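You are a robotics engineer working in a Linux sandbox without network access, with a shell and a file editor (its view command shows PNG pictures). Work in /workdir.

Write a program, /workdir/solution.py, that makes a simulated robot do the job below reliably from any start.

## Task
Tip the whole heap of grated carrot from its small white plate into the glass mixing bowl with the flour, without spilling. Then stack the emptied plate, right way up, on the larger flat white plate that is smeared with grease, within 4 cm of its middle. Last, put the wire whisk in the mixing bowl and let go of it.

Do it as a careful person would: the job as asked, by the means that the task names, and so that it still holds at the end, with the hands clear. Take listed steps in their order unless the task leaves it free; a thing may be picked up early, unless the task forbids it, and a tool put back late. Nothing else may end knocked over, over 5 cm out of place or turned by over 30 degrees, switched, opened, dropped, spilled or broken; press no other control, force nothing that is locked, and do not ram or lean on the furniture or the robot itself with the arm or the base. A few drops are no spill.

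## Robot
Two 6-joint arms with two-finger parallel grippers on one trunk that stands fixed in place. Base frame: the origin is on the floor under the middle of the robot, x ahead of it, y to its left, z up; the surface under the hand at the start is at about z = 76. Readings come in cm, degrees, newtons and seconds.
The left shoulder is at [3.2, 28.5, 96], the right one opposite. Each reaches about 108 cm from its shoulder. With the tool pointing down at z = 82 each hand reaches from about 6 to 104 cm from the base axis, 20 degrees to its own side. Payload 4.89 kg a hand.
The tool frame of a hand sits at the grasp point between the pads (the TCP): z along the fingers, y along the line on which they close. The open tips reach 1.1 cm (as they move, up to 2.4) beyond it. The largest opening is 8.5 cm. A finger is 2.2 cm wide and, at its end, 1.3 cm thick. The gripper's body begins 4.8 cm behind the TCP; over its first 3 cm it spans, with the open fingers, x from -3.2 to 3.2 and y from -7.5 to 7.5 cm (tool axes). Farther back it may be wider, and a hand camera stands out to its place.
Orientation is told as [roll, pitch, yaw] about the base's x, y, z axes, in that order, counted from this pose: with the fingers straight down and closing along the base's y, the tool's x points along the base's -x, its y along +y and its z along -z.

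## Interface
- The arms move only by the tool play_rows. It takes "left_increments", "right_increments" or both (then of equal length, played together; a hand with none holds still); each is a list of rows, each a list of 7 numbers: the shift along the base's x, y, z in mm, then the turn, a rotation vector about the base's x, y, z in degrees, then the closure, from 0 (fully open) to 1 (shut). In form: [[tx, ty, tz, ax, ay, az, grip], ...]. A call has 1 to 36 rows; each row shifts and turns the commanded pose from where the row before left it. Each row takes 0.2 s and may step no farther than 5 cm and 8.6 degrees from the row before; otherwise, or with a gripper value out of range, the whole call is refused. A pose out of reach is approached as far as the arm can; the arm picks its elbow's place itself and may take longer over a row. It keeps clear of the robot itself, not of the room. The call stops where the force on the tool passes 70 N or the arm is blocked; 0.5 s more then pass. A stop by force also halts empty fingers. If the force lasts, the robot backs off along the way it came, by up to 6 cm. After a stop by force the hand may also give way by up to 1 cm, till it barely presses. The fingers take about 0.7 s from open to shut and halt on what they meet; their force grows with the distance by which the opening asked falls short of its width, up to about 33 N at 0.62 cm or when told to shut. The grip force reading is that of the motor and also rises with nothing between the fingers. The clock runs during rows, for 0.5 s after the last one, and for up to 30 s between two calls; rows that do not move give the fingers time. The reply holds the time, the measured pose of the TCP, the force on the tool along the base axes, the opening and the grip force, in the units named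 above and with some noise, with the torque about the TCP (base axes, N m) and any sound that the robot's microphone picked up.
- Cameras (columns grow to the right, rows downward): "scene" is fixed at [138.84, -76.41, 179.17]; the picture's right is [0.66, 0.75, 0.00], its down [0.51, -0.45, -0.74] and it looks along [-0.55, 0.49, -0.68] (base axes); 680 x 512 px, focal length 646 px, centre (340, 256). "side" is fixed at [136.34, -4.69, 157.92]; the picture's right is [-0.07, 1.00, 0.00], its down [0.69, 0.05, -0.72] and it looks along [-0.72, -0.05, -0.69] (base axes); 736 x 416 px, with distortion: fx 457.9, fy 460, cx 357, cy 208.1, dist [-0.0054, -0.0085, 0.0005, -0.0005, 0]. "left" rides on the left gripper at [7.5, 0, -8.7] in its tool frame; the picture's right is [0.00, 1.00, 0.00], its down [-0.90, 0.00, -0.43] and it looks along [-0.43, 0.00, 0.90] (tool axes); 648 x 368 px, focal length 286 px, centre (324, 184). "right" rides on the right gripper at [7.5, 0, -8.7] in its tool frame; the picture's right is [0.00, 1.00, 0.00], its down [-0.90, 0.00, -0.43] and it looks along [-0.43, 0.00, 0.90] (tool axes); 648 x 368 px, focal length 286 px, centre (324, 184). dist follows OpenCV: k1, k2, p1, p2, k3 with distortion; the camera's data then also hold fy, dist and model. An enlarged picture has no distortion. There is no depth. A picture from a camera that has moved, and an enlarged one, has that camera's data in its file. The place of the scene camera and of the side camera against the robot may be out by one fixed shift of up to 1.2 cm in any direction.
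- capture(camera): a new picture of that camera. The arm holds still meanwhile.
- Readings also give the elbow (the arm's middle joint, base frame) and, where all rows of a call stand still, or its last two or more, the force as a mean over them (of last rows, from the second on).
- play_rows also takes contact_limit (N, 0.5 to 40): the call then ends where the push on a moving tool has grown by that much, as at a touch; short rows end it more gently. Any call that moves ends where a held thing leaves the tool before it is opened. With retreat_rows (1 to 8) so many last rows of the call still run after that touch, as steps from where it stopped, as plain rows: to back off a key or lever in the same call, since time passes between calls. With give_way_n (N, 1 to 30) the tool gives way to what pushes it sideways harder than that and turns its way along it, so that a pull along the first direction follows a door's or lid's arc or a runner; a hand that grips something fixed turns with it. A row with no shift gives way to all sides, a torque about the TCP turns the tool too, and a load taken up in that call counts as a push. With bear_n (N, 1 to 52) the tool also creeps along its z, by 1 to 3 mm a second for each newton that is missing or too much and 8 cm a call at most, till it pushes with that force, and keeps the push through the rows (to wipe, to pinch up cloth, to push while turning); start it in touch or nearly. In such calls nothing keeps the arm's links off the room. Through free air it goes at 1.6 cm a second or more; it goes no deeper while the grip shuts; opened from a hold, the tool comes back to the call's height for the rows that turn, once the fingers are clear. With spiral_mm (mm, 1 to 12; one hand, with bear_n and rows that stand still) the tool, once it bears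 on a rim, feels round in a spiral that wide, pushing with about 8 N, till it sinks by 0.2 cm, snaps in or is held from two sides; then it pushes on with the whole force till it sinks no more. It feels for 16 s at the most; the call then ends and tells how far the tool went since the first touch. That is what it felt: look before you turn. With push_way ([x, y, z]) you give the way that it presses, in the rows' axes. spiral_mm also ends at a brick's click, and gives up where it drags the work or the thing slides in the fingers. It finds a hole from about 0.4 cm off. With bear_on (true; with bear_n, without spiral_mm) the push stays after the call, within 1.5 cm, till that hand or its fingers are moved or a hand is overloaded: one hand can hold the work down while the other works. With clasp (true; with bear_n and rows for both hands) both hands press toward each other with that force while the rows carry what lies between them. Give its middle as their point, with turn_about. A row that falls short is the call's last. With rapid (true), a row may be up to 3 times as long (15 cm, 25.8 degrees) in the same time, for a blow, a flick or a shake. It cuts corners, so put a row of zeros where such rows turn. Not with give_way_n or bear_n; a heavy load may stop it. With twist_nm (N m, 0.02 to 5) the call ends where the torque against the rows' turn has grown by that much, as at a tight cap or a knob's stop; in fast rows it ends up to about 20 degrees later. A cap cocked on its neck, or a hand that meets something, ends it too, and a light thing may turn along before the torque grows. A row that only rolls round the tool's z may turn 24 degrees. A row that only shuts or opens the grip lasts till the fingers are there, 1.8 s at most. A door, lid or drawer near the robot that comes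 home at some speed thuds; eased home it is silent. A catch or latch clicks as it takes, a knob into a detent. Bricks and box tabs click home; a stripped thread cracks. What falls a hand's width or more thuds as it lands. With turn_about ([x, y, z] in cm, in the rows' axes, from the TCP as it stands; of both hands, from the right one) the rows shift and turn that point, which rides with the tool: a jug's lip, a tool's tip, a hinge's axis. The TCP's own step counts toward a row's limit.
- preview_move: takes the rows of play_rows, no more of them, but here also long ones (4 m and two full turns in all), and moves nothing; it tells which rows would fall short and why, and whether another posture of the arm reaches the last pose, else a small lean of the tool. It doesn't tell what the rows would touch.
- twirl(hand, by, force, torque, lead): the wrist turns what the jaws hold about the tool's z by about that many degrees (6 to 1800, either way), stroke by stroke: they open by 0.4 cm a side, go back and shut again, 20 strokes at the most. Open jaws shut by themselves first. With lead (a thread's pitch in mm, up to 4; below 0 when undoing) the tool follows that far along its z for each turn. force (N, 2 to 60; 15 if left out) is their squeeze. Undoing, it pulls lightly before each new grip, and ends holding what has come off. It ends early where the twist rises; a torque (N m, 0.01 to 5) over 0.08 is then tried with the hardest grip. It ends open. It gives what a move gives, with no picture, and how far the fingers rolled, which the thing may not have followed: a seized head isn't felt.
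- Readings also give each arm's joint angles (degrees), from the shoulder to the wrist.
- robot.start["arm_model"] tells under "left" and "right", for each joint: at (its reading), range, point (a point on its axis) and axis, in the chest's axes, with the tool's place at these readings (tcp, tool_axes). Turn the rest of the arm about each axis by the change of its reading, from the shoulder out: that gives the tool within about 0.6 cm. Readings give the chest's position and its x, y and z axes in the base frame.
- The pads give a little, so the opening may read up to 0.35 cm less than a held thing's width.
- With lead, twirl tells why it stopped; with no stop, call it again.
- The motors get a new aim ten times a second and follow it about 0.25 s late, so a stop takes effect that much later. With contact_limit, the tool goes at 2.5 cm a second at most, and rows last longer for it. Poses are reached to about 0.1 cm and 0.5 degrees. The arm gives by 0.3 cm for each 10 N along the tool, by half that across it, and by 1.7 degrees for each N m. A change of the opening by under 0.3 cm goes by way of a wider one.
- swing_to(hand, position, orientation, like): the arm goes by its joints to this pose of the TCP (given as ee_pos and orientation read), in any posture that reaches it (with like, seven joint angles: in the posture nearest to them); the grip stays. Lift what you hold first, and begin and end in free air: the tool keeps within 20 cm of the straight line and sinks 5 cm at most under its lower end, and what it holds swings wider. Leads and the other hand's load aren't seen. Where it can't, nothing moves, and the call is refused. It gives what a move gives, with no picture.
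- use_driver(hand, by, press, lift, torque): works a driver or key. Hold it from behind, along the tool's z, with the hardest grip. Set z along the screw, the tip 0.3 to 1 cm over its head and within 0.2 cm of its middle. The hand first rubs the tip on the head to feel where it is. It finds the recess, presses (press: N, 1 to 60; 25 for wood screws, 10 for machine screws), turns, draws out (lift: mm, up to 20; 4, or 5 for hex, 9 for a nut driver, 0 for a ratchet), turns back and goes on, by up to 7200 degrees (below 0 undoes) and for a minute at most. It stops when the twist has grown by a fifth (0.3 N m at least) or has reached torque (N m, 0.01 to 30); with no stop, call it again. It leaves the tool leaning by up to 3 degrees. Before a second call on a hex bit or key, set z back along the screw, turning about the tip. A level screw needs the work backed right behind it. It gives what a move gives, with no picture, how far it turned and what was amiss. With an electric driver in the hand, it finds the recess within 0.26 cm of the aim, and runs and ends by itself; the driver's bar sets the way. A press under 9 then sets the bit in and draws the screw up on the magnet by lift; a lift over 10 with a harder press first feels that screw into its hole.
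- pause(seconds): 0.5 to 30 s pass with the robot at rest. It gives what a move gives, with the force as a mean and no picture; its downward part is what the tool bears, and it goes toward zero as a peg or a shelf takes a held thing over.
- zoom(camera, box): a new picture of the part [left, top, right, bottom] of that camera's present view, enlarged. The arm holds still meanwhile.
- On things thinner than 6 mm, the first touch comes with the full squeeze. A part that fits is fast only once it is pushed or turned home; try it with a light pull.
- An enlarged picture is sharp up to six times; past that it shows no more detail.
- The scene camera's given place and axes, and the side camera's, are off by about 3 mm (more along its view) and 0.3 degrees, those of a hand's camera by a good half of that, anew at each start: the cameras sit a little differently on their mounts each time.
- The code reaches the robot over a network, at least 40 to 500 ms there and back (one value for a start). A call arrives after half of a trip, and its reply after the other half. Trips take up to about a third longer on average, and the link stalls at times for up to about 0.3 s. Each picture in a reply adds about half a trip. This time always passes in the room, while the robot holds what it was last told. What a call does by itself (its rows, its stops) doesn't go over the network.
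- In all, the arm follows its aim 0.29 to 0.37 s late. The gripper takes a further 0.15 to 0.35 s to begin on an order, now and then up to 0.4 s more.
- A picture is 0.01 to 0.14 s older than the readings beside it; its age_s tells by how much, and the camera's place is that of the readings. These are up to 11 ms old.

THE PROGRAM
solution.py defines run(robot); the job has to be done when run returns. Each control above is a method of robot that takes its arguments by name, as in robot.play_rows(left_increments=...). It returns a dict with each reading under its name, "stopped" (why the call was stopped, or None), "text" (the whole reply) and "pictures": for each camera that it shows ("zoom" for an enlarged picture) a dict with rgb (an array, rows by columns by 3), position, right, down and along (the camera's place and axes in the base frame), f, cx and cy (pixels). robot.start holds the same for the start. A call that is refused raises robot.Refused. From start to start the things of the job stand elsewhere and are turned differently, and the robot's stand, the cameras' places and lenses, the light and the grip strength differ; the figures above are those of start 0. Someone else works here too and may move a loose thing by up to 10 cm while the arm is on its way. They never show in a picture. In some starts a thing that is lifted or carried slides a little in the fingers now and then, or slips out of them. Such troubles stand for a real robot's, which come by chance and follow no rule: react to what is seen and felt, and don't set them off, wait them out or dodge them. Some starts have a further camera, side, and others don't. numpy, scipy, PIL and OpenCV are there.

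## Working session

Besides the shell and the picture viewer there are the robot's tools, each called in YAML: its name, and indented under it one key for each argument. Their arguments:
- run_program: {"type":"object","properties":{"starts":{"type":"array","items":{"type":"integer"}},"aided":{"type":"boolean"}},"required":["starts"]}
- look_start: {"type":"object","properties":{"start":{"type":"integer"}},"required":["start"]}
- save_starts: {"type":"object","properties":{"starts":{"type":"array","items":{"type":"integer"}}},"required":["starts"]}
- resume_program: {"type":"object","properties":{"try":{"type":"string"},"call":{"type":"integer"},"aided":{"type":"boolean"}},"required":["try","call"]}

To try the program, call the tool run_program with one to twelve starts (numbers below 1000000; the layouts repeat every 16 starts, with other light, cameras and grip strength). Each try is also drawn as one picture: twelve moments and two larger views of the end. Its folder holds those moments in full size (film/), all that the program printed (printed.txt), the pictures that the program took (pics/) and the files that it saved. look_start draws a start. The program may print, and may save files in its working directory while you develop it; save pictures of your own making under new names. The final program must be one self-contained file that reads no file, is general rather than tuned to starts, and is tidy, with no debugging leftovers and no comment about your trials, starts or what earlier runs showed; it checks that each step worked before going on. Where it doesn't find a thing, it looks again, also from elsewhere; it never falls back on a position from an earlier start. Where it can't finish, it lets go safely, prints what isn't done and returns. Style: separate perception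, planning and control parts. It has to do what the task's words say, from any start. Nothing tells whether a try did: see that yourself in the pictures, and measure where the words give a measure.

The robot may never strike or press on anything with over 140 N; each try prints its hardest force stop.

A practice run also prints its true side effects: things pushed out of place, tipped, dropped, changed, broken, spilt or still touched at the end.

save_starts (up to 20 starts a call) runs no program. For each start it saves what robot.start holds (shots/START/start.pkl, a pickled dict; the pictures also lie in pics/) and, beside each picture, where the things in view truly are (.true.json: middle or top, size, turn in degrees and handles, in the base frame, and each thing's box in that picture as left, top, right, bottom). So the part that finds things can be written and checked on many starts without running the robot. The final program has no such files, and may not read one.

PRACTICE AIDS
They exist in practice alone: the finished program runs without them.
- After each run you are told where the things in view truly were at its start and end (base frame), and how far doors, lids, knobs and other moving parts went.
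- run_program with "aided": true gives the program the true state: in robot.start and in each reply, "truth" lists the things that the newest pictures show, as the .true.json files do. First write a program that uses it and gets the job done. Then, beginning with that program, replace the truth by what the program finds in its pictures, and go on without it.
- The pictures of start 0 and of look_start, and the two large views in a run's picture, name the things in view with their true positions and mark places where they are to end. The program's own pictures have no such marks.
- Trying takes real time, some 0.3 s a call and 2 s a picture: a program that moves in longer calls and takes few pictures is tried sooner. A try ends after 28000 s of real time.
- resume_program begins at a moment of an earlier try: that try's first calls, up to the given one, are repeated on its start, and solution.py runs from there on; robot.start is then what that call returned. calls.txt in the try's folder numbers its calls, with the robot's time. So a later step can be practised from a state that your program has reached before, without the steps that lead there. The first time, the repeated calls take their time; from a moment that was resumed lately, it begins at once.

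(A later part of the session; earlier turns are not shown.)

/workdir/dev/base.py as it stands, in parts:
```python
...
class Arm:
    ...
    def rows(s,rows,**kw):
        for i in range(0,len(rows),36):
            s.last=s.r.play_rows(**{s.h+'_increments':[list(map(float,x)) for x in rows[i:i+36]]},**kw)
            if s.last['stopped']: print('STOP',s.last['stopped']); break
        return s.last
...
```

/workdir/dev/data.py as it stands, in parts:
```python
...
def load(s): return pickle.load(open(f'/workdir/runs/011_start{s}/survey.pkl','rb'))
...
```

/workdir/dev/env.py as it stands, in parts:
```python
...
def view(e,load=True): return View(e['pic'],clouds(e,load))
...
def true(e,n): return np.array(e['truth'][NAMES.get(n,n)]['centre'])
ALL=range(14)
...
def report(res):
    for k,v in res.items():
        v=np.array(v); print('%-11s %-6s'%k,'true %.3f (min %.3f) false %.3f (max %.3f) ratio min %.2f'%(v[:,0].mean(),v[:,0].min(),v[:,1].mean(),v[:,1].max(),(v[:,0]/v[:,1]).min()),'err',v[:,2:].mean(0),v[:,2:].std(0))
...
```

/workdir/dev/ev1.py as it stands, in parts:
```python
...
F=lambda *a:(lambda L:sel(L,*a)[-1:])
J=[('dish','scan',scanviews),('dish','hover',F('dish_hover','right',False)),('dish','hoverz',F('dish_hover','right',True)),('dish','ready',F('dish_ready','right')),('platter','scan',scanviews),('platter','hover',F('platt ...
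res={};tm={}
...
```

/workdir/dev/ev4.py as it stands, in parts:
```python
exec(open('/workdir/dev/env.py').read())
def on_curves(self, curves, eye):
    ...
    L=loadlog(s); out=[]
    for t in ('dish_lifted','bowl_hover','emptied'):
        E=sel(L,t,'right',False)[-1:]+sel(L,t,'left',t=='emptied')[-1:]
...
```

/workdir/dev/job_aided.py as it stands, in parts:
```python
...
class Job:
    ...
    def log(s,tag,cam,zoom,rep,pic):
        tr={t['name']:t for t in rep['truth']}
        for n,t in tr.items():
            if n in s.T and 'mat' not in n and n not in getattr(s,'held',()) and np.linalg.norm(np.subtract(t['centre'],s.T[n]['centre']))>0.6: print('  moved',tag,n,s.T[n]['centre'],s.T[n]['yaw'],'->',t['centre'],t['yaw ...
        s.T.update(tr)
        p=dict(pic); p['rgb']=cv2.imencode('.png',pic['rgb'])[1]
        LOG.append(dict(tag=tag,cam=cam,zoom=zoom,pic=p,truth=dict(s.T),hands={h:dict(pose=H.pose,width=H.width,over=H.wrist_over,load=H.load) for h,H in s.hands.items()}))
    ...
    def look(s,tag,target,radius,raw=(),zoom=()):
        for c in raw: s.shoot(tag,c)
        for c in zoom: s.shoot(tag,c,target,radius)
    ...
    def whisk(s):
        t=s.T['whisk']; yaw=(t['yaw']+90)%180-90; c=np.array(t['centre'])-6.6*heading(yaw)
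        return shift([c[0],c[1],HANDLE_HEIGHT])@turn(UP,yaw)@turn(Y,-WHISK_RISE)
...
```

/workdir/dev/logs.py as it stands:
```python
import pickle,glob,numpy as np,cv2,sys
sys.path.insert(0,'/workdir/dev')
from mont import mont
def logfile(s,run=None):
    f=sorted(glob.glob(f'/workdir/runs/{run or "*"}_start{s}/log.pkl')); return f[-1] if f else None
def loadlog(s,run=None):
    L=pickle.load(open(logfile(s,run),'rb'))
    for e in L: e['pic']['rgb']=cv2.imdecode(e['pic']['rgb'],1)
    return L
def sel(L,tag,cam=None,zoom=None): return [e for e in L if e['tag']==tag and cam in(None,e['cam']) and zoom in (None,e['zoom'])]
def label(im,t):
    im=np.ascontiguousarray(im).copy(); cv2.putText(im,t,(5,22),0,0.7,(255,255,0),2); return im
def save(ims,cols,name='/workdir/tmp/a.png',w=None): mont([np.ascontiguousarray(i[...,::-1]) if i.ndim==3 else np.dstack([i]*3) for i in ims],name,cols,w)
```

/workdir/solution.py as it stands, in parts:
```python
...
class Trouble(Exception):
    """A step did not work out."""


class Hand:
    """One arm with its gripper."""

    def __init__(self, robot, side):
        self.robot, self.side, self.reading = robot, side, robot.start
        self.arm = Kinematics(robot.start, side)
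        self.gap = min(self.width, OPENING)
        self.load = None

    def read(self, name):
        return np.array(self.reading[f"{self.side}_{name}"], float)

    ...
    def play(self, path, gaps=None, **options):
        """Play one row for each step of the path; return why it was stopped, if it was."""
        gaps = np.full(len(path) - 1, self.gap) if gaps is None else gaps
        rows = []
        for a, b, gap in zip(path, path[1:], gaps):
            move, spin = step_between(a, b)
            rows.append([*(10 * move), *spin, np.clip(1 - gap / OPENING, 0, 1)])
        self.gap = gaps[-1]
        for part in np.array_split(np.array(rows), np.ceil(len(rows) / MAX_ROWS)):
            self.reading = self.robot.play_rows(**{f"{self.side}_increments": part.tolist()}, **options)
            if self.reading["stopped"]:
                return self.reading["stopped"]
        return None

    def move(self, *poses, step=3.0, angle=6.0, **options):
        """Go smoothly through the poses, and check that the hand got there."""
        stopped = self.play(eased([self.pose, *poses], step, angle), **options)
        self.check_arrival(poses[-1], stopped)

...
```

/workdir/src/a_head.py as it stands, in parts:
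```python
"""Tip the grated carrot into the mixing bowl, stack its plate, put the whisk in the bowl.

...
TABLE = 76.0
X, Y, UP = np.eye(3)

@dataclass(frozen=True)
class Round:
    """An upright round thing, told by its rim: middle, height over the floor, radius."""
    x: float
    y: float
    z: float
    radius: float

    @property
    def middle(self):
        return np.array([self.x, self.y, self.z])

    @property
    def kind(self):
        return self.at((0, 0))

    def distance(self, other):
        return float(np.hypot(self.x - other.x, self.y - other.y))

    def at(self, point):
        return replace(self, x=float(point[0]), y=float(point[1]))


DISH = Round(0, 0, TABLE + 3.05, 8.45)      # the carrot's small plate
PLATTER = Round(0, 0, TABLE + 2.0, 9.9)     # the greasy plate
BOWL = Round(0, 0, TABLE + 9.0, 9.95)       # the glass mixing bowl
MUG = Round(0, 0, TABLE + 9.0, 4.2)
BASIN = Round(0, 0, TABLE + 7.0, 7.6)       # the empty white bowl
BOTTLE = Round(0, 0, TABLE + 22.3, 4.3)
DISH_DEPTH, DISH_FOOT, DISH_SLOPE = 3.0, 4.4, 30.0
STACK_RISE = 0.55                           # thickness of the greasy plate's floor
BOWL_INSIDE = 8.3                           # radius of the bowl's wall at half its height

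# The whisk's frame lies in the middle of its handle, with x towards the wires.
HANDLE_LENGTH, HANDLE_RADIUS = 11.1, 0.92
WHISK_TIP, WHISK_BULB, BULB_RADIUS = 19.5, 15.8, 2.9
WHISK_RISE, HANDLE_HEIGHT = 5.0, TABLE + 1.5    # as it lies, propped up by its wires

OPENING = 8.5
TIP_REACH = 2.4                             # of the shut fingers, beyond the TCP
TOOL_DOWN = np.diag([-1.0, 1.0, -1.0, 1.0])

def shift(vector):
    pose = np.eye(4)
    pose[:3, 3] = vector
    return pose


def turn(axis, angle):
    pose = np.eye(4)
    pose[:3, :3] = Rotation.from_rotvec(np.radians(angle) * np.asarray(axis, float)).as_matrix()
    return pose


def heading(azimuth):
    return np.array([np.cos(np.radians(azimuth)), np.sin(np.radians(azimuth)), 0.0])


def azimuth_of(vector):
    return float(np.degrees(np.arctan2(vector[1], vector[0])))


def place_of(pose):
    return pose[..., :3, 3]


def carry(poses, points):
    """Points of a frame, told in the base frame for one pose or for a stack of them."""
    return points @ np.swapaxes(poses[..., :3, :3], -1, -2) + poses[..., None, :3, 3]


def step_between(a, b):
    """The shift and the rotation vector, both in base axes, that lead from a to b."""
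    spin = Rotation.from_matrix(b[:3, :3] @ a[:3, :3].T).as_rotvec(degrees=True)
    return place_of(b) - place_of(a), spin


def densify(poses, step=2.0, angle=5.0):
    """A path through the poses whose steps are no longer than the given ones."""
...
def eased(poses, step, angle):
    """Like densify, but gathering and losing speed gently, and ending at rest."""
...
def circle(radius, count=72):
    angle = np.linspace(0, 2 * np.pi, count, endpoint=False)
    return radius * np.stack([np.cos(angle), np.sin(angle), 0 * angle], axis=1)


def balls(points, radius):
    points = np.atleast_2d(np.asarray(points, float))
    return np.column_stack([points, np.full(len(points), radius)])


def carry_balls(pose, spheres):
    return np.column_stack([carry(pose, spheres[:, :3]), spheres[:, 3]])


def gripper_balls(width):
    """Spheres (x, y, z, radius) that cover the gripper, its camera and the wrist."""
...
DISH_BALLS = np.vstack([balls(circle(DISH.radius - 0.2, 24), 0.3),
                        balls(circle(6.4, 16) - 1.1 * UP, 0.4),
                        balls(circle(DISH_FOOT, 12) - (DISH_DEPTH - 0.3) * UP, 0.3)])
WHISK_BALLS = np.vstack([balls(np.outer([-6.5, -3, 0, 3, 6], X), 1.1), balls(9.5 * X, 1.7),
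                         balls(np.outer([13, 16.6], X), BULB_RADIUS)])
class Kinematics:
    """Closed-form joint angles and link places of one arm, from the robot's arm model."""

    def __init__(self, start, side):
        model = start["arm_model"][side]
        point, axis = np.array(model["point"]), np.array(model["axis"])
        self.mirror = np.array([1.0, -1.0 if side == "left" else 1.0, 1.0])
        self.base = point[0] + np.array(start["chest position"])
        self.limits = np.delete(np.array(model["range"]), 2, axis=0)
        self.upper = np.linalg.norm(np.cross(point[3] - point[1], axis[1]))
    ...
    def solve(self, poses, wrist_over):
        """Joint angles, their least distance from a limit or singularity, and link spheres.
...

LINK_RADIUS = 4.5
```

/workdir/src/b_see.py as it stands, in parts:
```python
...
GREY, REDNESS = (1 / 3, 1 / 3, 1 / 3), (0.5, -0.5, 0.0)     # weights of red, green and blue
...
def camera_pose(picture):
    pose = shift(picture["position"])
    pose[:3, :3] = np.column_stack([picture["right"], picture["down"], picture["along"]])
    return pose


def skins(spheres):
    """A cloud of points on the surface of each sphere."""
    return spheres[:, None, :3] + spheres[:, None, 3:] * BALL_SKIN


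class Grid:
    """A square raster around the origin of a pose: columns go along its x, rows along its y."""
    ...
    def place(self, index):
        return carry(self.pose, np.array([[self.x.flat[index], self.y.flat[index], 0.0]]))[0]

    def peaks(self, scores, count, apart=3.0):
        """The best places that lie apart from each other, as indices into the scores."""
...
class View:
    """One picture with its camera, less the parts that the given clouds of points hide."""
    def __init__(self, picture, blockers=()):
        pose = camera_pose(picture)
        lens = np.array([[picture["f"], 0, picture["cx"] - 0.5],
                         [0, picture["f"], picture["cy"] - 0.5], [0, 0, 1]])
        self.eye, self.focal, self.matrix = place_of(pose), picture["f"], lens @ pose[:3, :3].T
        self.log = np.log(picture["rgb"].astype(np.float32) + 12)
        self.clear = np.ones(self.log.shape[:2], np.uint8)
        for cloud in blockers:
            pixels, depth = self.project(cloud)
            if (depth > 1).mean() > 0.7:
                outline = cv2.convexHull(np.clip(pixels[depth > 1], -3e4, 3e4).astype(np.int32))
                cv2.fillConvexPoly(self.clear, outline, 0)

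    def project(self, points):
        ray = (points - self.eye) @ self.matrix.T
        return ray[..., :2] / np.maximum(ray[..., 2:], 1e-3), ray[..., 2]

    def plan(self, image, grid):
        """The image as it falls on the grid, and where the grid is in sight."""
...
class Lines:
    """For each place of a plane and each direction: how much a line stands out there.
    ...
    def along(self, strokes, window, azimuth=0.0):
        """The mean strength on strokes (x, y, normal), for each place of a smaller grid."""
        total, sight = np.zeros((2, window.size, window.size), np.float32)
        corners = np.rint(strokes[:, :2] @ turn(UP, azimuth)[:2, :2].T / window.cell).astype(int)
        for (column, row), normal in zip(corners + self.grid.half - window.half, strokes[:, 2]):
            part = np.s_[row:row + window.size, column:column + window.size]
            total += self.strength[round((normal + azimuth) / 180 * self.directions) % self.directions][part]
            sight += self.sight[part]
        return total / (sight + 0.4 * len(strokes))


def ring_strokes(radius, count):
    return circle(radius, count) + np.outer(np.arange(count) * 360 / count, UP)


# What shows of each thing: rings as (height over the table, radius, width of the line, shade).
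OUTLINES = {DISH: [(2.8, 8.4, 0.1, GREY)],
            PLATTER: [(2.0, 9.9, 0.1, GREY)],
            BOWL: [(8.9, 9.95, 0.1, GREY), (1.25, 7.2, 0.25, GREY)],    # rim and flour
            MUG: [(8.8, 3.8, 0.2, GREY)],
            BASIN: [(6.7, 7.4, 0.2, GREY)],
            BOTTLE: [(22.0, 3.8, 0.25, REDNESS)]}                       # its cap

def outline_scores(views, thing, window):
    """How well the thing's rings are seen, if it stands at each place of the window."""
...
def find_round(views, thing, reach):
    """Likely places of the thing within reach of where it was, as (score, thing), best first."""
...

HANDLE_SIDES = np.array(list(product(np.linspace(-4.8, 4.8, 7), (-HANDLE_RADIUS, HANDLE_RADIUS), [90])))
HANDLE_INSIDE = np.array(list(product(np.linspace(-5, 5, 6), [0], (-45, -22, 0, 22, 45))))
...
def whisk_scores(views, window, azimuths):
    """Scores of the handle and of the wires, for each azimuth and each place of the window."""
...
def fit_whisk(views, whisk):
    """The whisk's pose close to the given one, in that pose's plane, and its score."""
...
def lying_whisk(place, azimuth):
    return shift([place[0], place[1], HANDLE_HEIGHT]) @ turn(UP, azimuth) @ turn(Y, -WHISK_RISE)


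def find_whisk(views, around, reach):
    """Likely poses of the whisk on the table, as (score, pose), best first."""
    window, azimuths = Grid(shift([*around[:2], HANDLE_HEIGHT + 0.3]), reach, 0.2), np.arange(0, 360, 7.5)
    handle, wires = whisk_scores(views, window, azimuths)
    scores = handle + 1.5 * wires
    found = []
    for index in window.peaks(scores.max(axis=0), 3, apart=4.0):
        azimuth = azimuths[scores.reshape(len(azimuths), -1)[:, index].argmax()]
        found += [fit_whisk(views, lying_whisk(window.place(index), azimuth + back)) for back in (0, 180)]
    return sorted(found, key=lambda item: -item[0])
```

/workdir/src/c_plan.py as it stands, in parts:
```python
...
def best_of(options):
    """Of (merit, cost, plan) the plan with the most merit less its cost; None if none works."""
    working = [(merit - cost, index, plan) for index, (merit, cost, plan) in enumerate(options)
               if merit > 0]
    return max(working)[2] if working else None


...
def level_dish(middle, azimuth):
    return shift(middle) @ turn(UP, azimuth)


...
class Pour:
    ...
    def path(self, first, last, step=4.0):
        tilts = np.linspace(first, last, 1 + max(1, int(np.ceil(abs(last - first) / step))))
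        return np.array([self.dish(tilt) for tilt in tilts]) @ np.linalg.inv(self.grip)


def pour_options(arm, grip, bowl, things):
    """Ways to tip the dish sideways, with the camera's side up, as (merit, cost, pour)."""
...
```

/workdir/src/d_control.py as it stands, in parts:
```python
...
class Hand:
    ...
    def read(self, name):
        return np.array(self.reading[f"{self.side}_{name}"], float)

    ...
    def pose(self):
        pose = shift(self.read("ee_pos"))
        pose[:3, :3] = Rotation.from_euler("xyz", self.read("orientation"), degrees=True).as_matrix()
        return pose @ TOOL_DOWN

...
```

View /workdir/tmp/a.png

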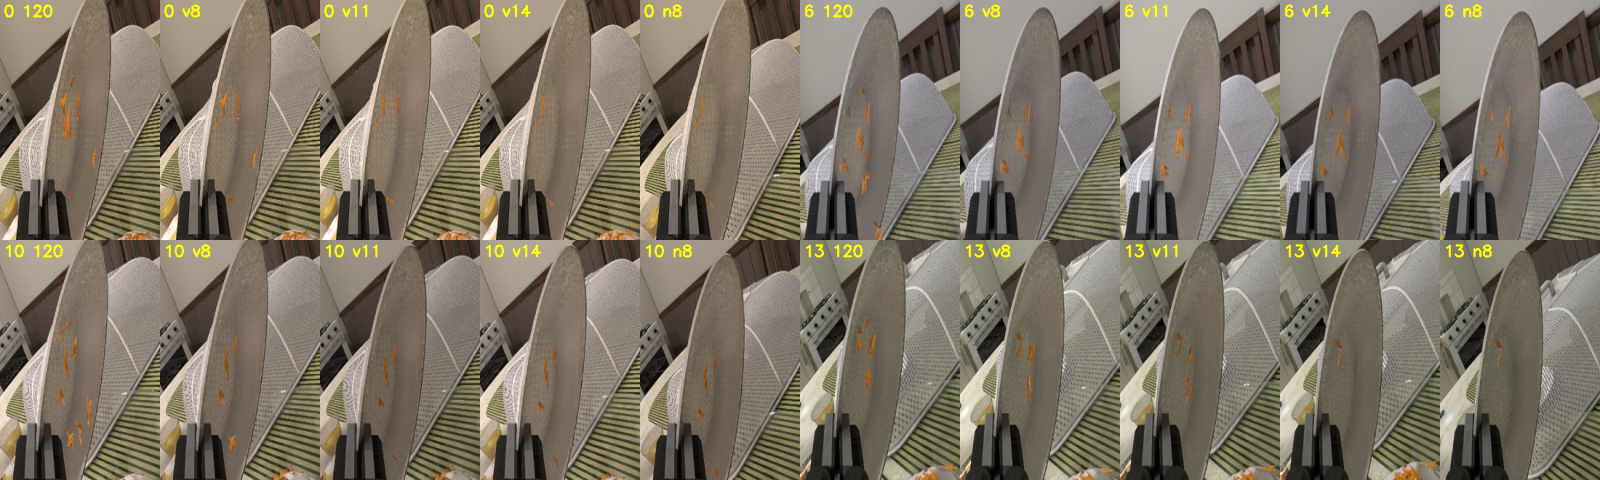

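```bash
cd /workdir && cat runs/013_start10/printed.txt | cut -c1-400; tail -4 runs/013_start10/calls.txt | cut -c1-400; cat > tmp/v1.py <<'EOF'
exec(open('/workdir/dev/env.py').read())
def sph(h,pose,over,w):
    links=KIN[h].solve(pose[None],over)[2][0]
    return np.vstack([balls(links,LINK_RADIUS),carry_balls(pose,gripper_balls(w))])
def gap(a,b): return (np.linalg.norm(a[:,None,:3]-b[None,:,:3],axis=2)-a[:,None,3]-b[None,:,3]).min()
for s in ALL:
    L=loadlog(s); e=sel(L,'bowl_hover')[-1]; R,Lf=e['hands']['right'],e['hands']['left']; b=true(e,'bowl')
    o=lambda x,y,z,r: Round(x+b[0]-93.3,y+b[1]+2.5,z,r)
    things=[o(77.7,-10.2,84.7,4.0),o(74.5,-38.5,82.8,7.5),o(105.2,-13.9,98.2,4.3),BOWL.at(b)]
    pour=best_of(pour_options(KIN['right'],R['load'][0],BOWL.at(b),things))
    ls=sph('left',Lf['pose'],False,8.5)
    print(s,'hover %.1f'%gap(ls,sph('right',R['pose'],True,0.4)),np.array([gap(ls,sph('right',P,True,0.4)) for P in pour.path(0,120,20)]).round(0),place_of(Lf['pose']).round(0),'lip',pour.lip,'az %.0f'%pour.azimuth,pour.swing)
res={}
for s in ALL:
    L=loadlog(s)
    if not sel(L,'laid'): continue
    e=sel(L,'bowl_ready','left')[-1]; c=true(e,'bowl'); r=find_round([view(e)],BOWL.at(c+[1,-2,0]),12)
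    good=[x for x in r if x[1].distance(BOWL.at(c))<2]; bad=[x for x in r if x[1].distance(BOWL.at(c))>=2]
    if good: res.setdefault(('bowl','L25'),[]).append((good[0][0],bad[0][0] if bad else .01,*(good[0][1].middle-c)[:2]))
    else: print('miss',s)
    STK=Round(0,0,DISH.z+STACK_RISE,8.45); OUTLINES[STK]=[(2.8+STACK_RISE,8.4,0.1,GREY)]
    for n,M in (('dish',STK),('platter',PLATTER)):
        e=sel(L,'stacked','right',False)[-1]; c=true(e,n); r=find_round([view(e)],M.at(c+[1,-2,0]),12)
        good=[x for x in r if x[1].distance(M.at(c))<1]; bad=[x for x in r if x[1].distance(M.at(c))>=1]
        if good: res.setdefault((n,'stk'),[]).append((good[0][0],bad[0][0] if bad else .01,*(good[0][1].middle-c)[:2]))
        else: print('miss',s,n,r)
report(res)
EOF
python3 tmp/v1.py
```

```text
touch at insertion stopped in row 16 (right hand): the force on the tool changed by as much as was asked; the commanded pose now lies on the row's line, as far along as the tool got
dish w 0.34 0.34;   ~~~~~~~~~~~~~~^^
  File "solution.py", line 630, in run
    R.move(*pour.path(0,25),step=2,angle=4)
    ~~~~~~^^^^^^^^^^^^^^^^^^^^^^^^^^^^^^^^^
  File "solution.py", line 500, in move
    self.check_arrival(poses[-1], stopped)
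    ~~~~~~~~~~~~~~~~~~^^^^^^^^^^^^^^^^^^^^
  File "solution.py", line 505, in check_arrival
    raise Trouble(f"the {self.side} hand did not get where it was sent ({stopped or 'fell short'})")
<run_path>.Trouble: the right hand did not get where it was sent (fell short)

46 64.0 s zoom
47 64.4 s zoom
48 64.7 s zoom
49 65.8 s play_rows
0 hover 3.5 [ 5.  4.  6.  7. 12. 18. 21.] [ 84.   6. 113.] lip -75.0 az -73 0
1 hover 5.9 [ 8.  9.  9. 10. 15. 20. 23.] [ 84.  16. 113.] lip -75.0 az -58 0
2 hover 3.4 [ 4.  4.  6.  7. 12. 18. 21.] [ 87.   4. 113.] lip -75.0 az -65 0
3 hover 5.4 [ 8.  8.  8. 10. 15. 19. 22.] [ 84.  11. 113.] lip -75.0 az -61 0
4 hover 4.4 [ 6.  6.  7.  8. 14. 19. 22.] [ 79.  16. 113.] lip -75.0 az -67 0
5 hover 5.6 [ 8.  8.  8. 10. 15. 19. 22.] [ 84.  11. 113.] lip -75.0 az -61 0
6 hover 6.7 [10. 12. 11. 12. 16. 20. 22.] [ 89.  16. 113.] lip -85.0 az -59 -15
7 hover 6.1 [ 9.  9.  9. 11. 16. 20. 23.] [ 84.  16. 113.] lip -75.0 az -58 0
8 hover 5.4 [ 8.  8.  8. 10. 15. 20. 22.] [ 84.  11. 113.] lip -75.0 az -61 0
9 hover 6.1 [ 9.  9.  9. 11. 16. 20. 23.] [ 84.  16. 113.] lip -75.0 az -58 0
10 hover 2.3 [ 3.  2.  4.  5. 11. 17. 21.] [ 79.  11. 113.] lip -65.0 az -69 0
11 hover 3.3 [ 5.  4.  6.  7. 12. 18. 21.] [ 84.   6. 113.] lip -75.0 az -73 0
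12 hover 3.8 [ 5.  4.  6.  7. 12. 18. 21.] [ 87.   9. 113.] lip -75.0 az -62 0
13 hover 5.5 [ 8.  8.  8. 10. 15. 20. 23.] [ 84.  11. 113.] lip -75.0 az -61 0
miss 0
miss 2
miss 4
miss 5
miss 7
miss 11
dish        stk    true 0.438 (min 0.363) false 0.134 (max 0.190) ratio min 2.05 err [-0.1 -0. ] [0.17 0.1 ]
platter     stk    true 0.266 (min 0.213) false 0.107 (max 0.140) ratio min 1.84 err [0.   0.03] [0.16 0.1 ]
bowl        L25    true 0.197 (min 0.173) false 0.140 (max 0.190) ratio min 0.99 err [ 0.06 -0.16] [0.19 0.37]
```

```bash
cd /workdir && cat > tmp/v2.py <<'EOF'
exec(open('/workdir/dev/env.py').read())
ims=[]
for s in ALL:
    L=loadlog(s)
    if not sel(L,'laid'): continue
    E=[sel(L,'laid','left',False)[-1],sel(L,'laid','right',True)[-1]]; t=E[0]['truth']['whisk']; b=true(E[0],'bowl')
    H=sel(L,'lay_hover','left')[-1]['hands']['left']; az=azimuth_of((H['pose']@H['load'][0])[:3,0])
    rim=level_dish(BOWL.at(b).middle-(BOWL.radius-0.4)*heading(az),az)
    W=rim@turn(Y,22)@shift([-0.6,0,HANDLE_RADIUS])
    c=carry(np.linalg.inv(W),np.array([t['centre']]))[0]-[5.95,0,0]
    out=[]
    for V in ([view(E[0])],[view(E[1])],[view(e) for e in E],[view(sel(L,'bowl1','right',True)[-1])],[view(sel(L,'lay_hover','right',True)[-1],False)]):
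        sc,P=fit_whisk(V,W); out.append('%.2f'%sc)
    print(s,'true in frame',c.round(1),t['tilt'],t['yaw'],'az %.0f'%az,'L,R,both,none,above',*out)
    if s in (0,4):
        for e in E:
            im=e['pic']['rgb'].copy(); v=view(e); im[v.clear==0]//=2
            for p in v.project(carry(W,np.vstack([HANDLE_SIDES,WIRES])*[1,1,0]))[0]: cv2.circle(im,tuple(int(x) for x in p),1,(255,0,255),-1)
            ims.append(im)
save(ims,2,w=600)
EOF
python3 tmp/v2.py
```

```text
0 true in frame [-0.9  0.1  0.2] 22 -25.0 az -24 L,R,both,none,above 0.56 0.36 0.48 0.17 0.25
1 true in frame [-0.8  0.1  0.3] 23 -25.0 az -24 L,R,both,none,above 0.56 0.41 0.52 0.24 0.27
2 true in frame [-0.8  0.1  0.3] 23 -28.0 az -28 L,R,both,none,above 0.53 0.34 0.40 0.04 0.05
3 true in frame [-0.7  0.   0.3] 23 -27.0 az -27 L,R,both,none,above 0.55 0.38 0.46 0.05 0.13
4 true in frame [-0.7  0.1  0.3] 22 -26.0 az -26 L,R,both,none,above 0.56 0.40 0.49 0.18 0.21
5 true in frame [-0.8  0.2  0.3] 23 -28.0 az -27 L,R,both,none,above 0.58 0.40 0.50 0.05 0.07
6 true in frame [-0.9  0.1  0.2] 21 -24.0 az -23 L,R,both,none,above 0.53 0.40 0.53 0.18 0.17
7 true in frame [-0.8  0.   0.3] 23 -25.0 az -24 L,R,both,none,above 0.57 0.40 0.49 0.17 0.22
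8 true in frame [-0.8  0.1  0.3] 23 -28.0 az -27 L,R,both,none,above 0.53 0.35 0.46 0.10 0.06
9 true in frame [-0.9  0.1  0.2] 24 -25.0 az -24 L,R,both,none,above 0.52 0.41 0.49 0.25 0.24
11 true in frame [-0.8  0.1  0.4] 20 -25.0 az -24 L,R,both,none,above 0.51 0.42 0.46 0.17 0.21
12 true in frame [-0.9 -0.   0.2] 22 -26.0 az -26 L,R,both,none,above 0.38 0.42 0.41 0.25 0.20
13 true in frame [-0.8  0.2  0.2] 22 -27.0 az -27 L,R,both,none,above 0.50 0.37 0.44 0.12 0.05
```

View /workdir/tmp/a.png

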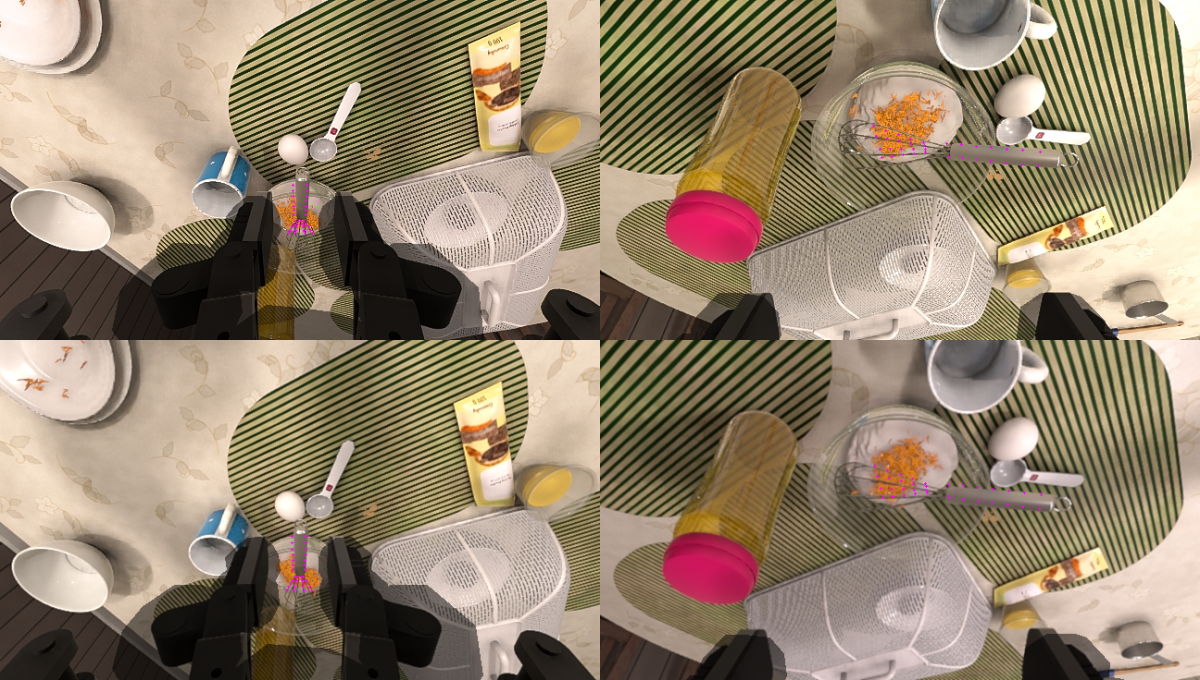

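```bash
cd /workdir && cat runs/015_start*/printed.txt | cut -c1-200; cat > tmp/v1.py <<'EOF'
exec(open('/workdir/dev/env.py').read())
for s in ALL:
    L=loadlog(s)
    if not sel(L,'laid'): continue
    E=sel(L,'laid','left')+sel(L,'laid','right',False)+sel(L,'bowl1','right',False); b=true(E[-1],'bowl'); V=[view(e) for e in E]; out=[]
    for n,M,c in (('mug',MUG,(80,-10.3)),('basin',BASIN,(74.7,-38.7)),('bottle',BOTTLE,(105.2,-13.9))):
        c=np.array(c)+b[:2]-(93.3,-2.5); sc,r=find_round(V,M.at(c),12)[0]; out.append('%s %.2f d%.1f'%(n,sc,r.distance(M.at(c))))
    print(s,*out)
EOF
python3 tmp/v1.py
```

```text
30 1.4 0.15 2.0:0.0/0.0 2.2:0.0/0.0T
30 1.4 0.3 2.0:0.0/0.0 2.3:0.0/0.0 2.4:0.0/0.0T
30 1.4 0.45 2.0:0.0/0.0 2.4:0.0/0.0 2.5:0.0/0.0T
30 2.0 0.6 2.0:0.0/0.0 2.3:0.0/0.0 2.4:0.0/0.0T
30 2.0 0.8 2.1:0.2/0.0 2.4:0.2/0.0 2.7:0.2/0.0 2.9:0.3/0.0T
26 1.4 0.15 1.8:0.0/0.0T
26 1.4 0.35 2.0:0.1/0.0 2.0:0.1/0.0T
26 1.4 0.5 2.1:0.5/0.0 2.3:0.5/0.0T
34 1.4 0.3 2.1:0.0/0.0 2.3:0.0/0.0 2.7:0.0/0.0 2.7:0.0/0.0T
34 1.4 0.5 2.0:0.0/0.0 2.4:0.0/0.0 2.7:0.0/0.0 3.0:0.0/0.0 3.0:0.0/0.0T
0 mug 0.50 d0.2 basin 0.50 d0.3 bottle 0.45 d0.9
1 mug 0.51 d0.3 basin 0.45 d0.8 bottle 0.44 d0.6
2 mug 0.49 d0.2 basin 0.48 d0.6 bottle 0.41 d0.4
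3 mug 0.54 d0.1 basin 0.48 d0.4 bottle 0.44 d0.6
4 mug 0.52 d0.4 basin 0.50 d0.0 bottle 0.43 d0.5
5 mug 0.51 d0.3 basin 0.53 d0.3 bottle 0.42 d0.4
6 mug 0.51 d0.3 basin 0.49 d0.2 bottle 0.42 d0.9
7 mug 0.51 d0.1 basin 0.47 d0.5 bottle 0.42 d0.6
8 mug 0.52 d0.0 basin 0.47 d0.2 bottle 0.44 d0.9
9 mug 0.46 d0.1 basin 0.47 d0.6 bottle 0.45 d0.6
11 mug 0.52 d0.3 basin 0.44 d0.5 bottle 0.42 d0.6
12 mug 0.51 d0.0 basin 0.41 d0.3 bottle 0.43 d0.7
13 mug 0.49 d0.2 basin 0.48 d0.1 bottle 0.45 d1.2
```

```bash
cd /workdir && cat > tmp/v1.py <<'EOF'
exec(open('/workdir/dev/env.py').read())
for s in range(0,16,3):
    st=pickle.load(open(f'shots/{s}/start.pkl','rb')); out=[]
    for h in('left','right'):
        P=shift(st[h+'_ee_pos']); P[:3,:3]=Rotation.from_euler('xyz',st[h+'_orientation'],degrees=True).as_matrix(); P=P@TOOL_DOWN
        p=st['pictures'][h]; M=np.linalg.inv(P)@camera_pose(p); out+=[place_of(P),place_of(M),M[:3,2],p['f'],p['rgb'].shape[:2]]
    print(s,*out,st['chest position'])
L=loadlog(3)
print({(e['tag'],e['cam']):(e['pic']['rgb'].shape[:2],round(e['pic']['f'])) for e in L if e['zoom']})
EOF
python3 tmp/v1.py
```

```text
0 [ 52.86  18.6  120.04] [ 7.5  -0.03 -8.76] [-0.43 -0.    0.9 ] 286.0 (368, 648) [ 47.83 -29.24 119.12] [ 7.49  0.09 -8.72] [-0.43 -0.    0.9 ] 286.0 (368, 648) [0.01, 0.01, 96.0]
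3 [ 57.78  16.11 112.98] [ 7.54 -0.01 -8.75] [-0.43  0.    0.9 ] 286.0 (368, 648) [ 54.3  -34.4  119.75] [ 7.51  0.12 -8.79] [-0.43  0.    0.9 ] 286.0 (368, 648) [-0.01, 0.0, 96.0]
6 [ 50.74  23.86 114.97] [ 7.48  0.01 -8.74] [-0.43 -0.    0.9 ] 286.0 (368, 648) [ 52.74 -18.95 116.9 ] [ 7.49 -0.07 -8.73] [-0.43 -0.    0.9 ] 286.0 (368, 648) [0.0, -0.0, 96.0]
9 [ 59.02  28.38 116.42] [ 7.52  0.04 -8.72] [-0.43 -0.    0.9 ] 286.0 (368, 648) [ 51.34 -22.51 116.79] [ 7.45 -0.09 -8.72] [-0.43 -0.    0.9 ] 286.0 (368, 648) [-0.0, 0.0, 96.01]
12 [ 50.64  24.04 119.26] [ 7.55  0.   -8.74] [-0.43 -0.    0.9 ] 286.0 (368, 648) [ 51.46 -22.16 117.13] [ 7.39  0.01 -8.76] [-0.43 -0.    0.9 ] 286.0 (368, 648) [0.01, 0.01, 96.01]
15 [ 54.68  12.35 113.59] [ 7.49  0.04 -8.73] [-0.43 -0.    0.9 ] 286.0 (368, 648) [ 49.06 -27.12 120.56] [ 7.58 -0.1  -8.77] [-0.43 -0.    0.9 ] 286.0 (368, 648) [-0.01, 0.0, 96.0]
{('bowl0', 'left'): ((368, 648), 582), ('bowl0', 'scene'): ((512, 680), 1664), ('bowl0', 'side'): ((416, 736), 1908), ('dish_hover', 'right'): ((368, 648), 499), ('dish_ready', 'scene'): ((512, 680), 1855), ('dish_lifted', 'scene'): ((512, 680), 1542), ('bowl_hover', 'left'): ((368, 648), 582), ('bowl_hover', 'scene'): ((512, 680), 1664), ('bowl_hover', 'side'): ((416, 736), 1908), ('bowl_ready', 'left'): ((368, 648), 582), ('bowl_ready', 'scene'): ((512, 680), 1664), ('bowl_ready', 'side'): ((416, 736), 1908), ('shaken', 'scene'): ((512, 680), 1684), ('emptied', 'left'): ((368, 648), 518), ('platter_ready', 'scene'): ((512, 680), 2096), ('stacked', 'right'): ((368, 648), 414), ('stacked', 'scene'): ((512, 680), 2096), ('bowl1', 'right'): ((368, 648), 585), ('whisk_look', 'left'): ((368, 648), 390), ('whisk_look', 'scene'): ((512, 680), 1705), ('lay_hover', 'right'): ((368, 648), 423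), ('lay_hover', 'scene'): ((512, 680), 1199), ('laid', 'right'): ((368, 648), 396), ('laid', 'scene'): ((512, 680), 1081)}
```

```bash
cd /workdir && cat > tmp/v1.py <<'EOF'
exec(open('/workdir/dev/env.py').read())
rng=np.random.default_rng(0); ims=[]
def near(V,thing,reach):
    g=Grid(shift(thing.middle),reach,0.1); S=outline_scores(V,thing,g); return float(S.max()),thing.at(g.place(S.argmax()))
for s in ALL:
    L=loadlog(s)
    if not sel(L,'bowl_ready'): continue
    a,b=sel(L,'bowl_hover','scene')[-1],sel(L,'bowl_ready','scene')[-1]; B=BOWL.at(true(a,'bowl'))
    s0,p0=near([view(a)],B,2.0); V=[view(b)]; s1,p1=near(V,p0,0.3)
    f=[near(V,p0.at(p0.middle+rng.uniform(2,8)*heading(rng.uniform(0,360))),0.3)[0] for k in range(8)]
    print(s,'before %.2f off %.1f after %.2f d %.1f'%(s0,p0.distance(B),s1,p1.distance(p0)),'moved: max %.2f'%max(f))
    if s in(0,5):
        for e in(a,b): im=e['pic']['rgb'].copy(); im[view(e).clear==0]//=2; ims.append(im)
save(ims,4,w=400)
EOF
python3 tmp/v1.py
```

```text
0 before 0.32 off 0.4 after 0.26 d 0.3 moved: max 0.10
1 before 0.43 off 0.9 after 0.32 d 0.0 moved: max 0.11
2 before 0.45 off 0.3 after 0.44 d 0.2 moved: max 0.03
3 before 0.32 off 1.3 after 0.22 d 0.0 moved: max 0.10
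4 before 0.37 off 1.6 after 0.31 d 0.0 moved: max 0.03
5 before 0.43 off 0.8 after 0.37 d 0.0 moved: max 0.03
6 before 0.57 off 0.6 after 0.53 d 0.1 moved: max 0.05
7 before 0.35 off 0.3 after 0.25 d 0.3 moved: max 0.14
8 before 0.40 off 0.8 after 0.30 d 0.1 moved: max 0.11
9 before 0.49 off 0.2 after 0.44 d 0.3 moved: max 0.07
11 before 0.41 off 1.4 after 0.37 d 0.3 moved: max 0.14
12 before 0.47 off 0.6 after 0.39 d 0.4 moved: max 0.10
13 before 0.49 off 0.3 after 0.47 d 0.1 moved: max 0.06
```

View /workdir/tmp/a.png

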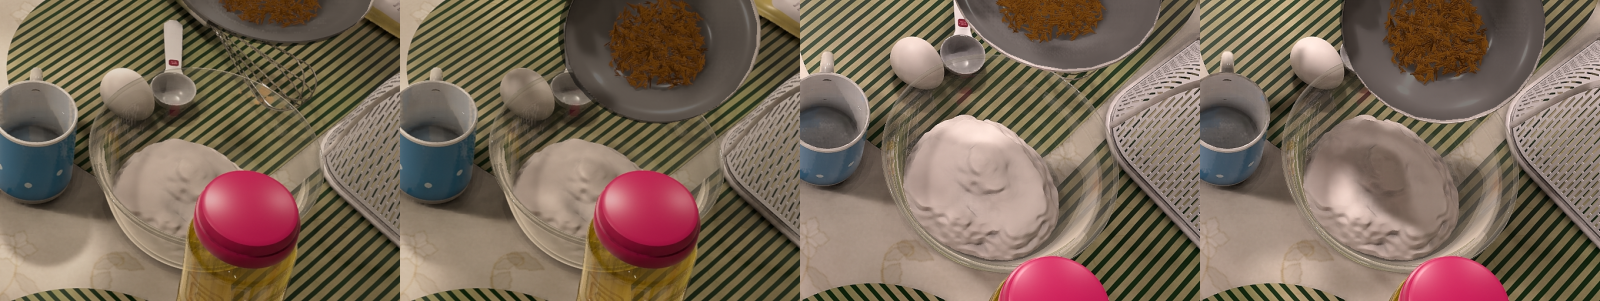

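```bash
cd /workdir && mkdir -p old && cp -r src old/src1 && python3 - <<'EOF'
p='src/a_head.py'; s=open(p).read()
a=s.index('@dataclass(frozen=True)\nclass Round'); b=s.index('DISH_DEPTH, DISH_FOOT')
s=s[:a]+'''@dataclass(frozen=True)
class Round:
    """An upright round thing, told by its rim: radius, height over the floor and middle."""
    name: str
    radius: float
    z: float
    x: float = 0.0
    y: float = 0.0

    @property
    def middle(self):
        return np.array([self.x, self.y, self.z])

    def distance(self, other):
        return float(np.hypot(self.x - other.x, self.y - other.y))

    def at(self, point):
        return replace(self, x=float(point[0]), y=float(point[1]))


DISH = Round("carrot plate", 8.45, TABLE + 3.05)
PLATTER = Round("greasy plate", 9.9, TABLE + 2.0)
BOWL = Round("mixing bowl", 9.95, TABLE + 9.0)
OBSTACLES = (Round("mug", 4.2, TABLE + 9.0), Round("white bowl", 7.6, TABLE + 7.0),
             Round("bottle", 4.3, TABLE + 22.3))
STACKED_DISH = replace(DISH, z=DISH.z + 0.55)
'''+s[b:]
s=s.replace('''DISH_DEPTH, DISH_FOOT, DISH_SLOPE = 3.0, 4.4, 30.0
STACK_RISE = 0.55                           # thickness of the greasy plate's floor
''','''DISH_DEPTH, DISH_FOOT = 3.0, 4.4            # from its rim down to its foot; the foot's radius
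''')
s=s.replace("HANDLE_LENGTH, HANDLE_RADIUS = 11.1, 0.92\nWHISK_TIP, WHISK_BULB, BULB_RADIUS = 19.5, 15.8, 2.9\n","HANDLE_RADIUS, BULB_RADIUS, WHISK_TIP = 0.92, 2.9, 19.5\n")
s=s.replace("OPENING = 8.5\n","OPENING, LINK_RADIUS = 8.5, 4.5\n")
s=s.replace('''

LINK_RADIUS = 4.5
''','')
s=s.rstrip('\n')+'\n'
open(p,'w').write(s)

p='src/b_see.py'; s=open(p).read()
s=s.replace('''        pose = camera_pose(picture)
        lens =''','''        self.pose = pose = camera_pose(picture)
        lens =''')
s=s.replace('''        return total / (sight + 0.4 * len(strokes))

''','''        return total / (sight + 0.4 * len(strokes))

    def around(self, loops, eye):
        """The mean strength on each closed curve in space, as it is seen from the eye."""
        grid, inward = self.grid, np.linalg.inv(self.grid.pose)
        loops, eye = carry(inward, loops), carry(inward, eye[None])[0]
        flat = (eye + (loops - eye) * eye[2] / (eye[2] - loops[..., 2:]))[..., :2]
        way_x, way_y = (np.roll(flat, 1, axis=1) - np.roll(flat, -1, axis=1)).T
        normal = np.rint(np.arctan2(way_x, -way_y) / np.pi * self.directions).astype(int)
        column, row = np.clip(np.rint(flat / grid.cell).astype(int) + grid.half, 0, grid.size - 1).T
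        total = self.strength[normal % self.directions, row, column].sum(axis=0)
        return total / (self.sight[row, column].sum(axis=0) + 0.2 * len(row))

''')
a=s.index('# What shows of each thing'); b=s.index('HANDLE_SIDES =')
s=s[:a]+'''# For each thing: the score that proves it, and its rings as (depth, radius, line width, shade).
OUTLINES = {"carrot plate": (0.34, [(0.25, 8.4, 0.1, GREY)]),
            "greasy plate": (0.25, [(0.0, 9.9, 0.1, GREY)]),
            "mixing bowl": (0.30, [(0.1, 9.95, 0.1, GREY), (7.75, 7.2, 0.25, GREY)]),   # rim, flour
            "mug": (0.38, [(0.2, 3.8, 0.2, GREY)]),
            "white bowl": (0.36, [(0.3, 7.4, 0.2, GREY)]),
            "bottle": (0.28, [(0.3, 3.8, 0.25, REDNESS)])}                              # its cap


def best_places(views, thing, reach, cell, count=1):
    """Where, within reach of the thing, its rings are best seen, as (score, thing)."""
    window, scores = Grid(shift(thing.middle), reach, cell), 0.0
    for depth, radius, width, shade in OUTLINES[thing.name][1]:
        width = max(width, cell)
        directions = 24 if width < 0.15 else 12
        grid = Grid(shift(thing.middle - depth * UP), reach + radius + 2, cell)
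        lines = Lines(views, grid, directions, width, 0.8, shade)
        scores += lines.along(ring_strokes(radius, 4 * directions), window)
    scores = cv2.GaussianBlur(scores, (0, 0), 1.0)
    return [(float(scores.flat[index]), thing.at(window.place(index)))
            for index in window.peaks(scores, count)]


def find_round(views, thing, reach):
    """The thing where it clearly stands, within reach of the given place; else None."""
    fits = [best_places(views, rough, 1.0, 0.1)[0]
            for _, rough in best_places(views, thing, reach, 0.22, count=2)]
    (rival, _), (score, found) = sorted(fits, key=lambda fit: fit[0])
    proof = OUTLINES[thing.name][0]
    return found if score >= min(proof, max(0.6 * proof, 1.5 * rival)) else None


def slid(grip, amounts):
    """Poses of the dish in the tool, turned about the pads (x, y, z) and drawn out of them."""
    poses = np.tile(shift(PAD_MIDDLE), (len(amounts), 1, 1))
    poses[:, :3, :3] = Rotation.from_rotvec(amounts[:, :3], degrees=True).as_matrix()
    poses[:, 2, 3] += amounts[:, 3]
    return poses @ shift(-PAD_MIDDLE) @ grip


def find_held_dish(views, tool, grip):
    """How the dish sits in the tool, near the given grip; None if its rim is not seen."""
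    rim = circle(DISH.radius - 0.1, 90) - 0.1 * UP
    steps = np.array(list(product(*[np.linspace(-1, 1, count) for count in (13, 13, 5, 9)])))
    best, span = np.zeros(4), np.array([20.0, 24.0, 6.0, 2.0])
    for width in (0.3, 0.2, 0.1, 0.1):
        trials = best + span * steps
        rims, scores = carry(tool @ slid(grip, trials), rim), 0.0
        for view in views:
            facing = Grid(shift(place_of(tool @ grip) - view.eye) @ view.pose, 16, 0.09)
            scores += Lines([view], facing, 24, width, 0.6).around(rims, view.eye) / len(views)
        best, span = trials[scores.argmax()], 0.45 * span
    return slid(grip, best[None])[0] if scores.max() > 0.25 else None


def carrot_share(view, pose, radius):
    """The share of a disc, as far as it is in sight, that is far more orange than the rest."""
    disc = np.zeros_like(view.clear)
    outline = view.project(carry(pose, circle(radius)))[0]
    cv2.fillConvexPoly(disc, cv2.convexHull(np.clip(outline, -3e4, 3e4).astype(np.int32)), 1)
    colours = view.log[disc & view.clear > 0]
    if not len(colours):
        return 0.0
    redness = colours[:, :1] - colours[:, 1:]
    return float(np.all(redness > np.percentile(redness, 30, axis=0) + (0.2, 0.5), axis=1).mean())


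'''+s[b:]
a=s.index('def find_whisk')
s=s[:a]+'''def find_whisk(views, around, reach):
    """The whisk's pose on the table, within reach of the given place; else None."""
    window = Grid(shift([*around[:2], HANDLE_HEIGHT + 0.3]), reach, 0.2)
    azimuths = np.arange(0, 360, 7.5)
    handle, wires = whisk_scores(views, window, azimuths)
    scores, fits = handle + 1.5 * wires, []
    for index in window.peaks(scores.max(axis=0), 3, apart=4.0):
        azimuth = azimuths[scores.reshape(len(azimuths), -1)[:, index].argmax()]
        fits += [fit_whisk(views, lying_whisk(window.place(index), azimuth + back)) for back in (0, 180)]
    score, pose = max(fits, key=lambda fit: fit[0])
    return pose if score >= WHISK_PROOF else None
'''
s=s.replace('HANDLE_SIDES = np','WHISK_PROOF = 0.32\nHANDLE_SIDES = np')
open(p,'w').write(s)
p='src/a_head.py'; s=open(p).read()
s=s.replace("TOOL_DOWN = np.diag","PAD_MIDDLE = 1.2 * UP\nTOOL_DOWN = np.diag")
open(p,'w').write(s)
EOF
cat > src/c_plan.py <<'EOF'


# ======================================================================================
# Planning: poses and paths that are in reach and keep clear of the other things
# ======================================================================================

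PINCH_GAP, PINCH_DEPTH = 1.4, 2.9       # the pads' opening; how far they go over the dish's rim
PINCH_DIP, HELD_DIP = 35.0, 28.0        # of the tool against the dish: going in, and once shut
CARRY_HEIGHT = BOWL.z + 5.8             # of the dish's rim, so that its foot clears the bowl
SAFE_TILT, FULL_TILT = 25.0, 120.0      # nothing slides yet; the dish's wall hangs plumb
SHAKES = (9.0, 14.0, 14.0)              # strokes that loosen the shreds that cling
WHISK_GAP = 4.2
WHISK_PITCH, WHISK_REST_PITCH = 19.0, 22.0      # as it is let go in the bowl; as it settles
ARM_GAP = 3.0


class Reach:
    """Rates paths of one hand, with its load, among the things and beside the other arm."""

    def __init__(self, arm, wrist_over, things, width=0.5, load=None, beside=None):
        self.arm, self.wrist_over, self.things, self.beside = arm, wrist_over, things, beside
        self.balls = gripper_balls(width) if load is None else np.vstack([gripper_balls(width), load])

    def spheres(self, path):
        """Middles, for each pose of the path, and radii of spheres that cover hand and arm."""
        links = self.arm.solve(path, self.wrist_over)[2]
        return (np.concatenate([carry(path, self.balls[:, :3]), links], axis=1),
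                np.concatenate([self.balls[:, 3], np.full(links.shape[1], LINK_RADIUS)]))

    def swept(self, path):
        points, radii = self.spheres(np.asarray(path))
        return np.column_stack([points.reshape(-1, 3), np.tile(radii, len(points))])

    def clearance(self, path):
        points, radii = self.spheres(path)
        gaps = [points[:, len(self.balls):, 2].min() - LINK_RADIUS - TABLE]
        for thing in self.things:
            aside = np.hypot(points[..., 0] - thing.x, points[..., 1] - thing.y) - thing.radius
            over = points[..., 2] - thing.z
            gap = np.where((aside > 0) & (over > 0), np.hypot(aside, over), np.maximum(aside, over))
            gaps.append((gap - radii).min())
        if self.beside is not None:
            apart = np.linalg.norm(points[:, :, None] - self.beside[:, :3], axis=-1)
            gaps.append((apart - self.beside[:, 3] - radii[:, None]).min() - ARM_GAP)
        return min(gaps)

    def merit(self, path, room=3.5):
        """Up to 1 for a path with room to spare; under 0 for one that would hit or fall short."""
        joints, slack, _ = self.arm.solve(path, self.wrist_over)
        if np.abs(np.diff(joints, axis=0)).max(initial=0) > 60:
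            return -1.0
        return min(1.0, self.clearance(path) / room, (slack.min() - 2) / 16)

    def route(self, start, goal):
        """The best of the straight way and some detours upwards and towards the shoulder."""
        move, spin = step_between(start, goal)
        middle = shift(place_of(start) + move / 2) @ turn(spin, 0.5) @ shift(-place_of(start)) @ start
        inward = -heading(azimuth_of(place_of(middle) - self.arm.base))
        top = max(start[2, 3], goal[2, 3])
        ways = [(0.0, [start, goal])]
        for back, rise in product((0, 6, 12, 20), (0, 6, 14)):
            cost = 0.02 + 0.004 * (back + rise)
            ways.append((cost, [start, shift(back * inward + rise * UP) @ middle, goal]))
            over = [shift(back * inward + (top + rise - end[2, 3]) * UP) @ end for end in (start, goal)]
            ways.append((cost + 0.03, [start, *over, goal]))
        return best_of((self.merit(densify(way, 3, 8)[1:], 3.0), cost, way) for cost, way in ways)


def best_of(options):
    """Of (merit, cost, plan) the plan with the most merit less its cost; None if none works."""
    working = [(merit - cost, index, plan) for index, (merit, cost, plan) in enumerate(options)
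               if merit > 0]
    return max(working)[2] if working else None


def apart_from(thing, things):
    """The things that do not stand on or under the given one."""
    return [other for other in things if other.distance(thing) > thing.radius]


def leaning_pose(place, azimuth, lean):
    """The tool pointing down, but leaning by that much towards the azimuth."""
    return shift(place) @ turn(UP, azimuth) @ turn(Y, -lean) @ TOOL_DOWN


def looking_pose(target, azimuth, off_vertical, distance):
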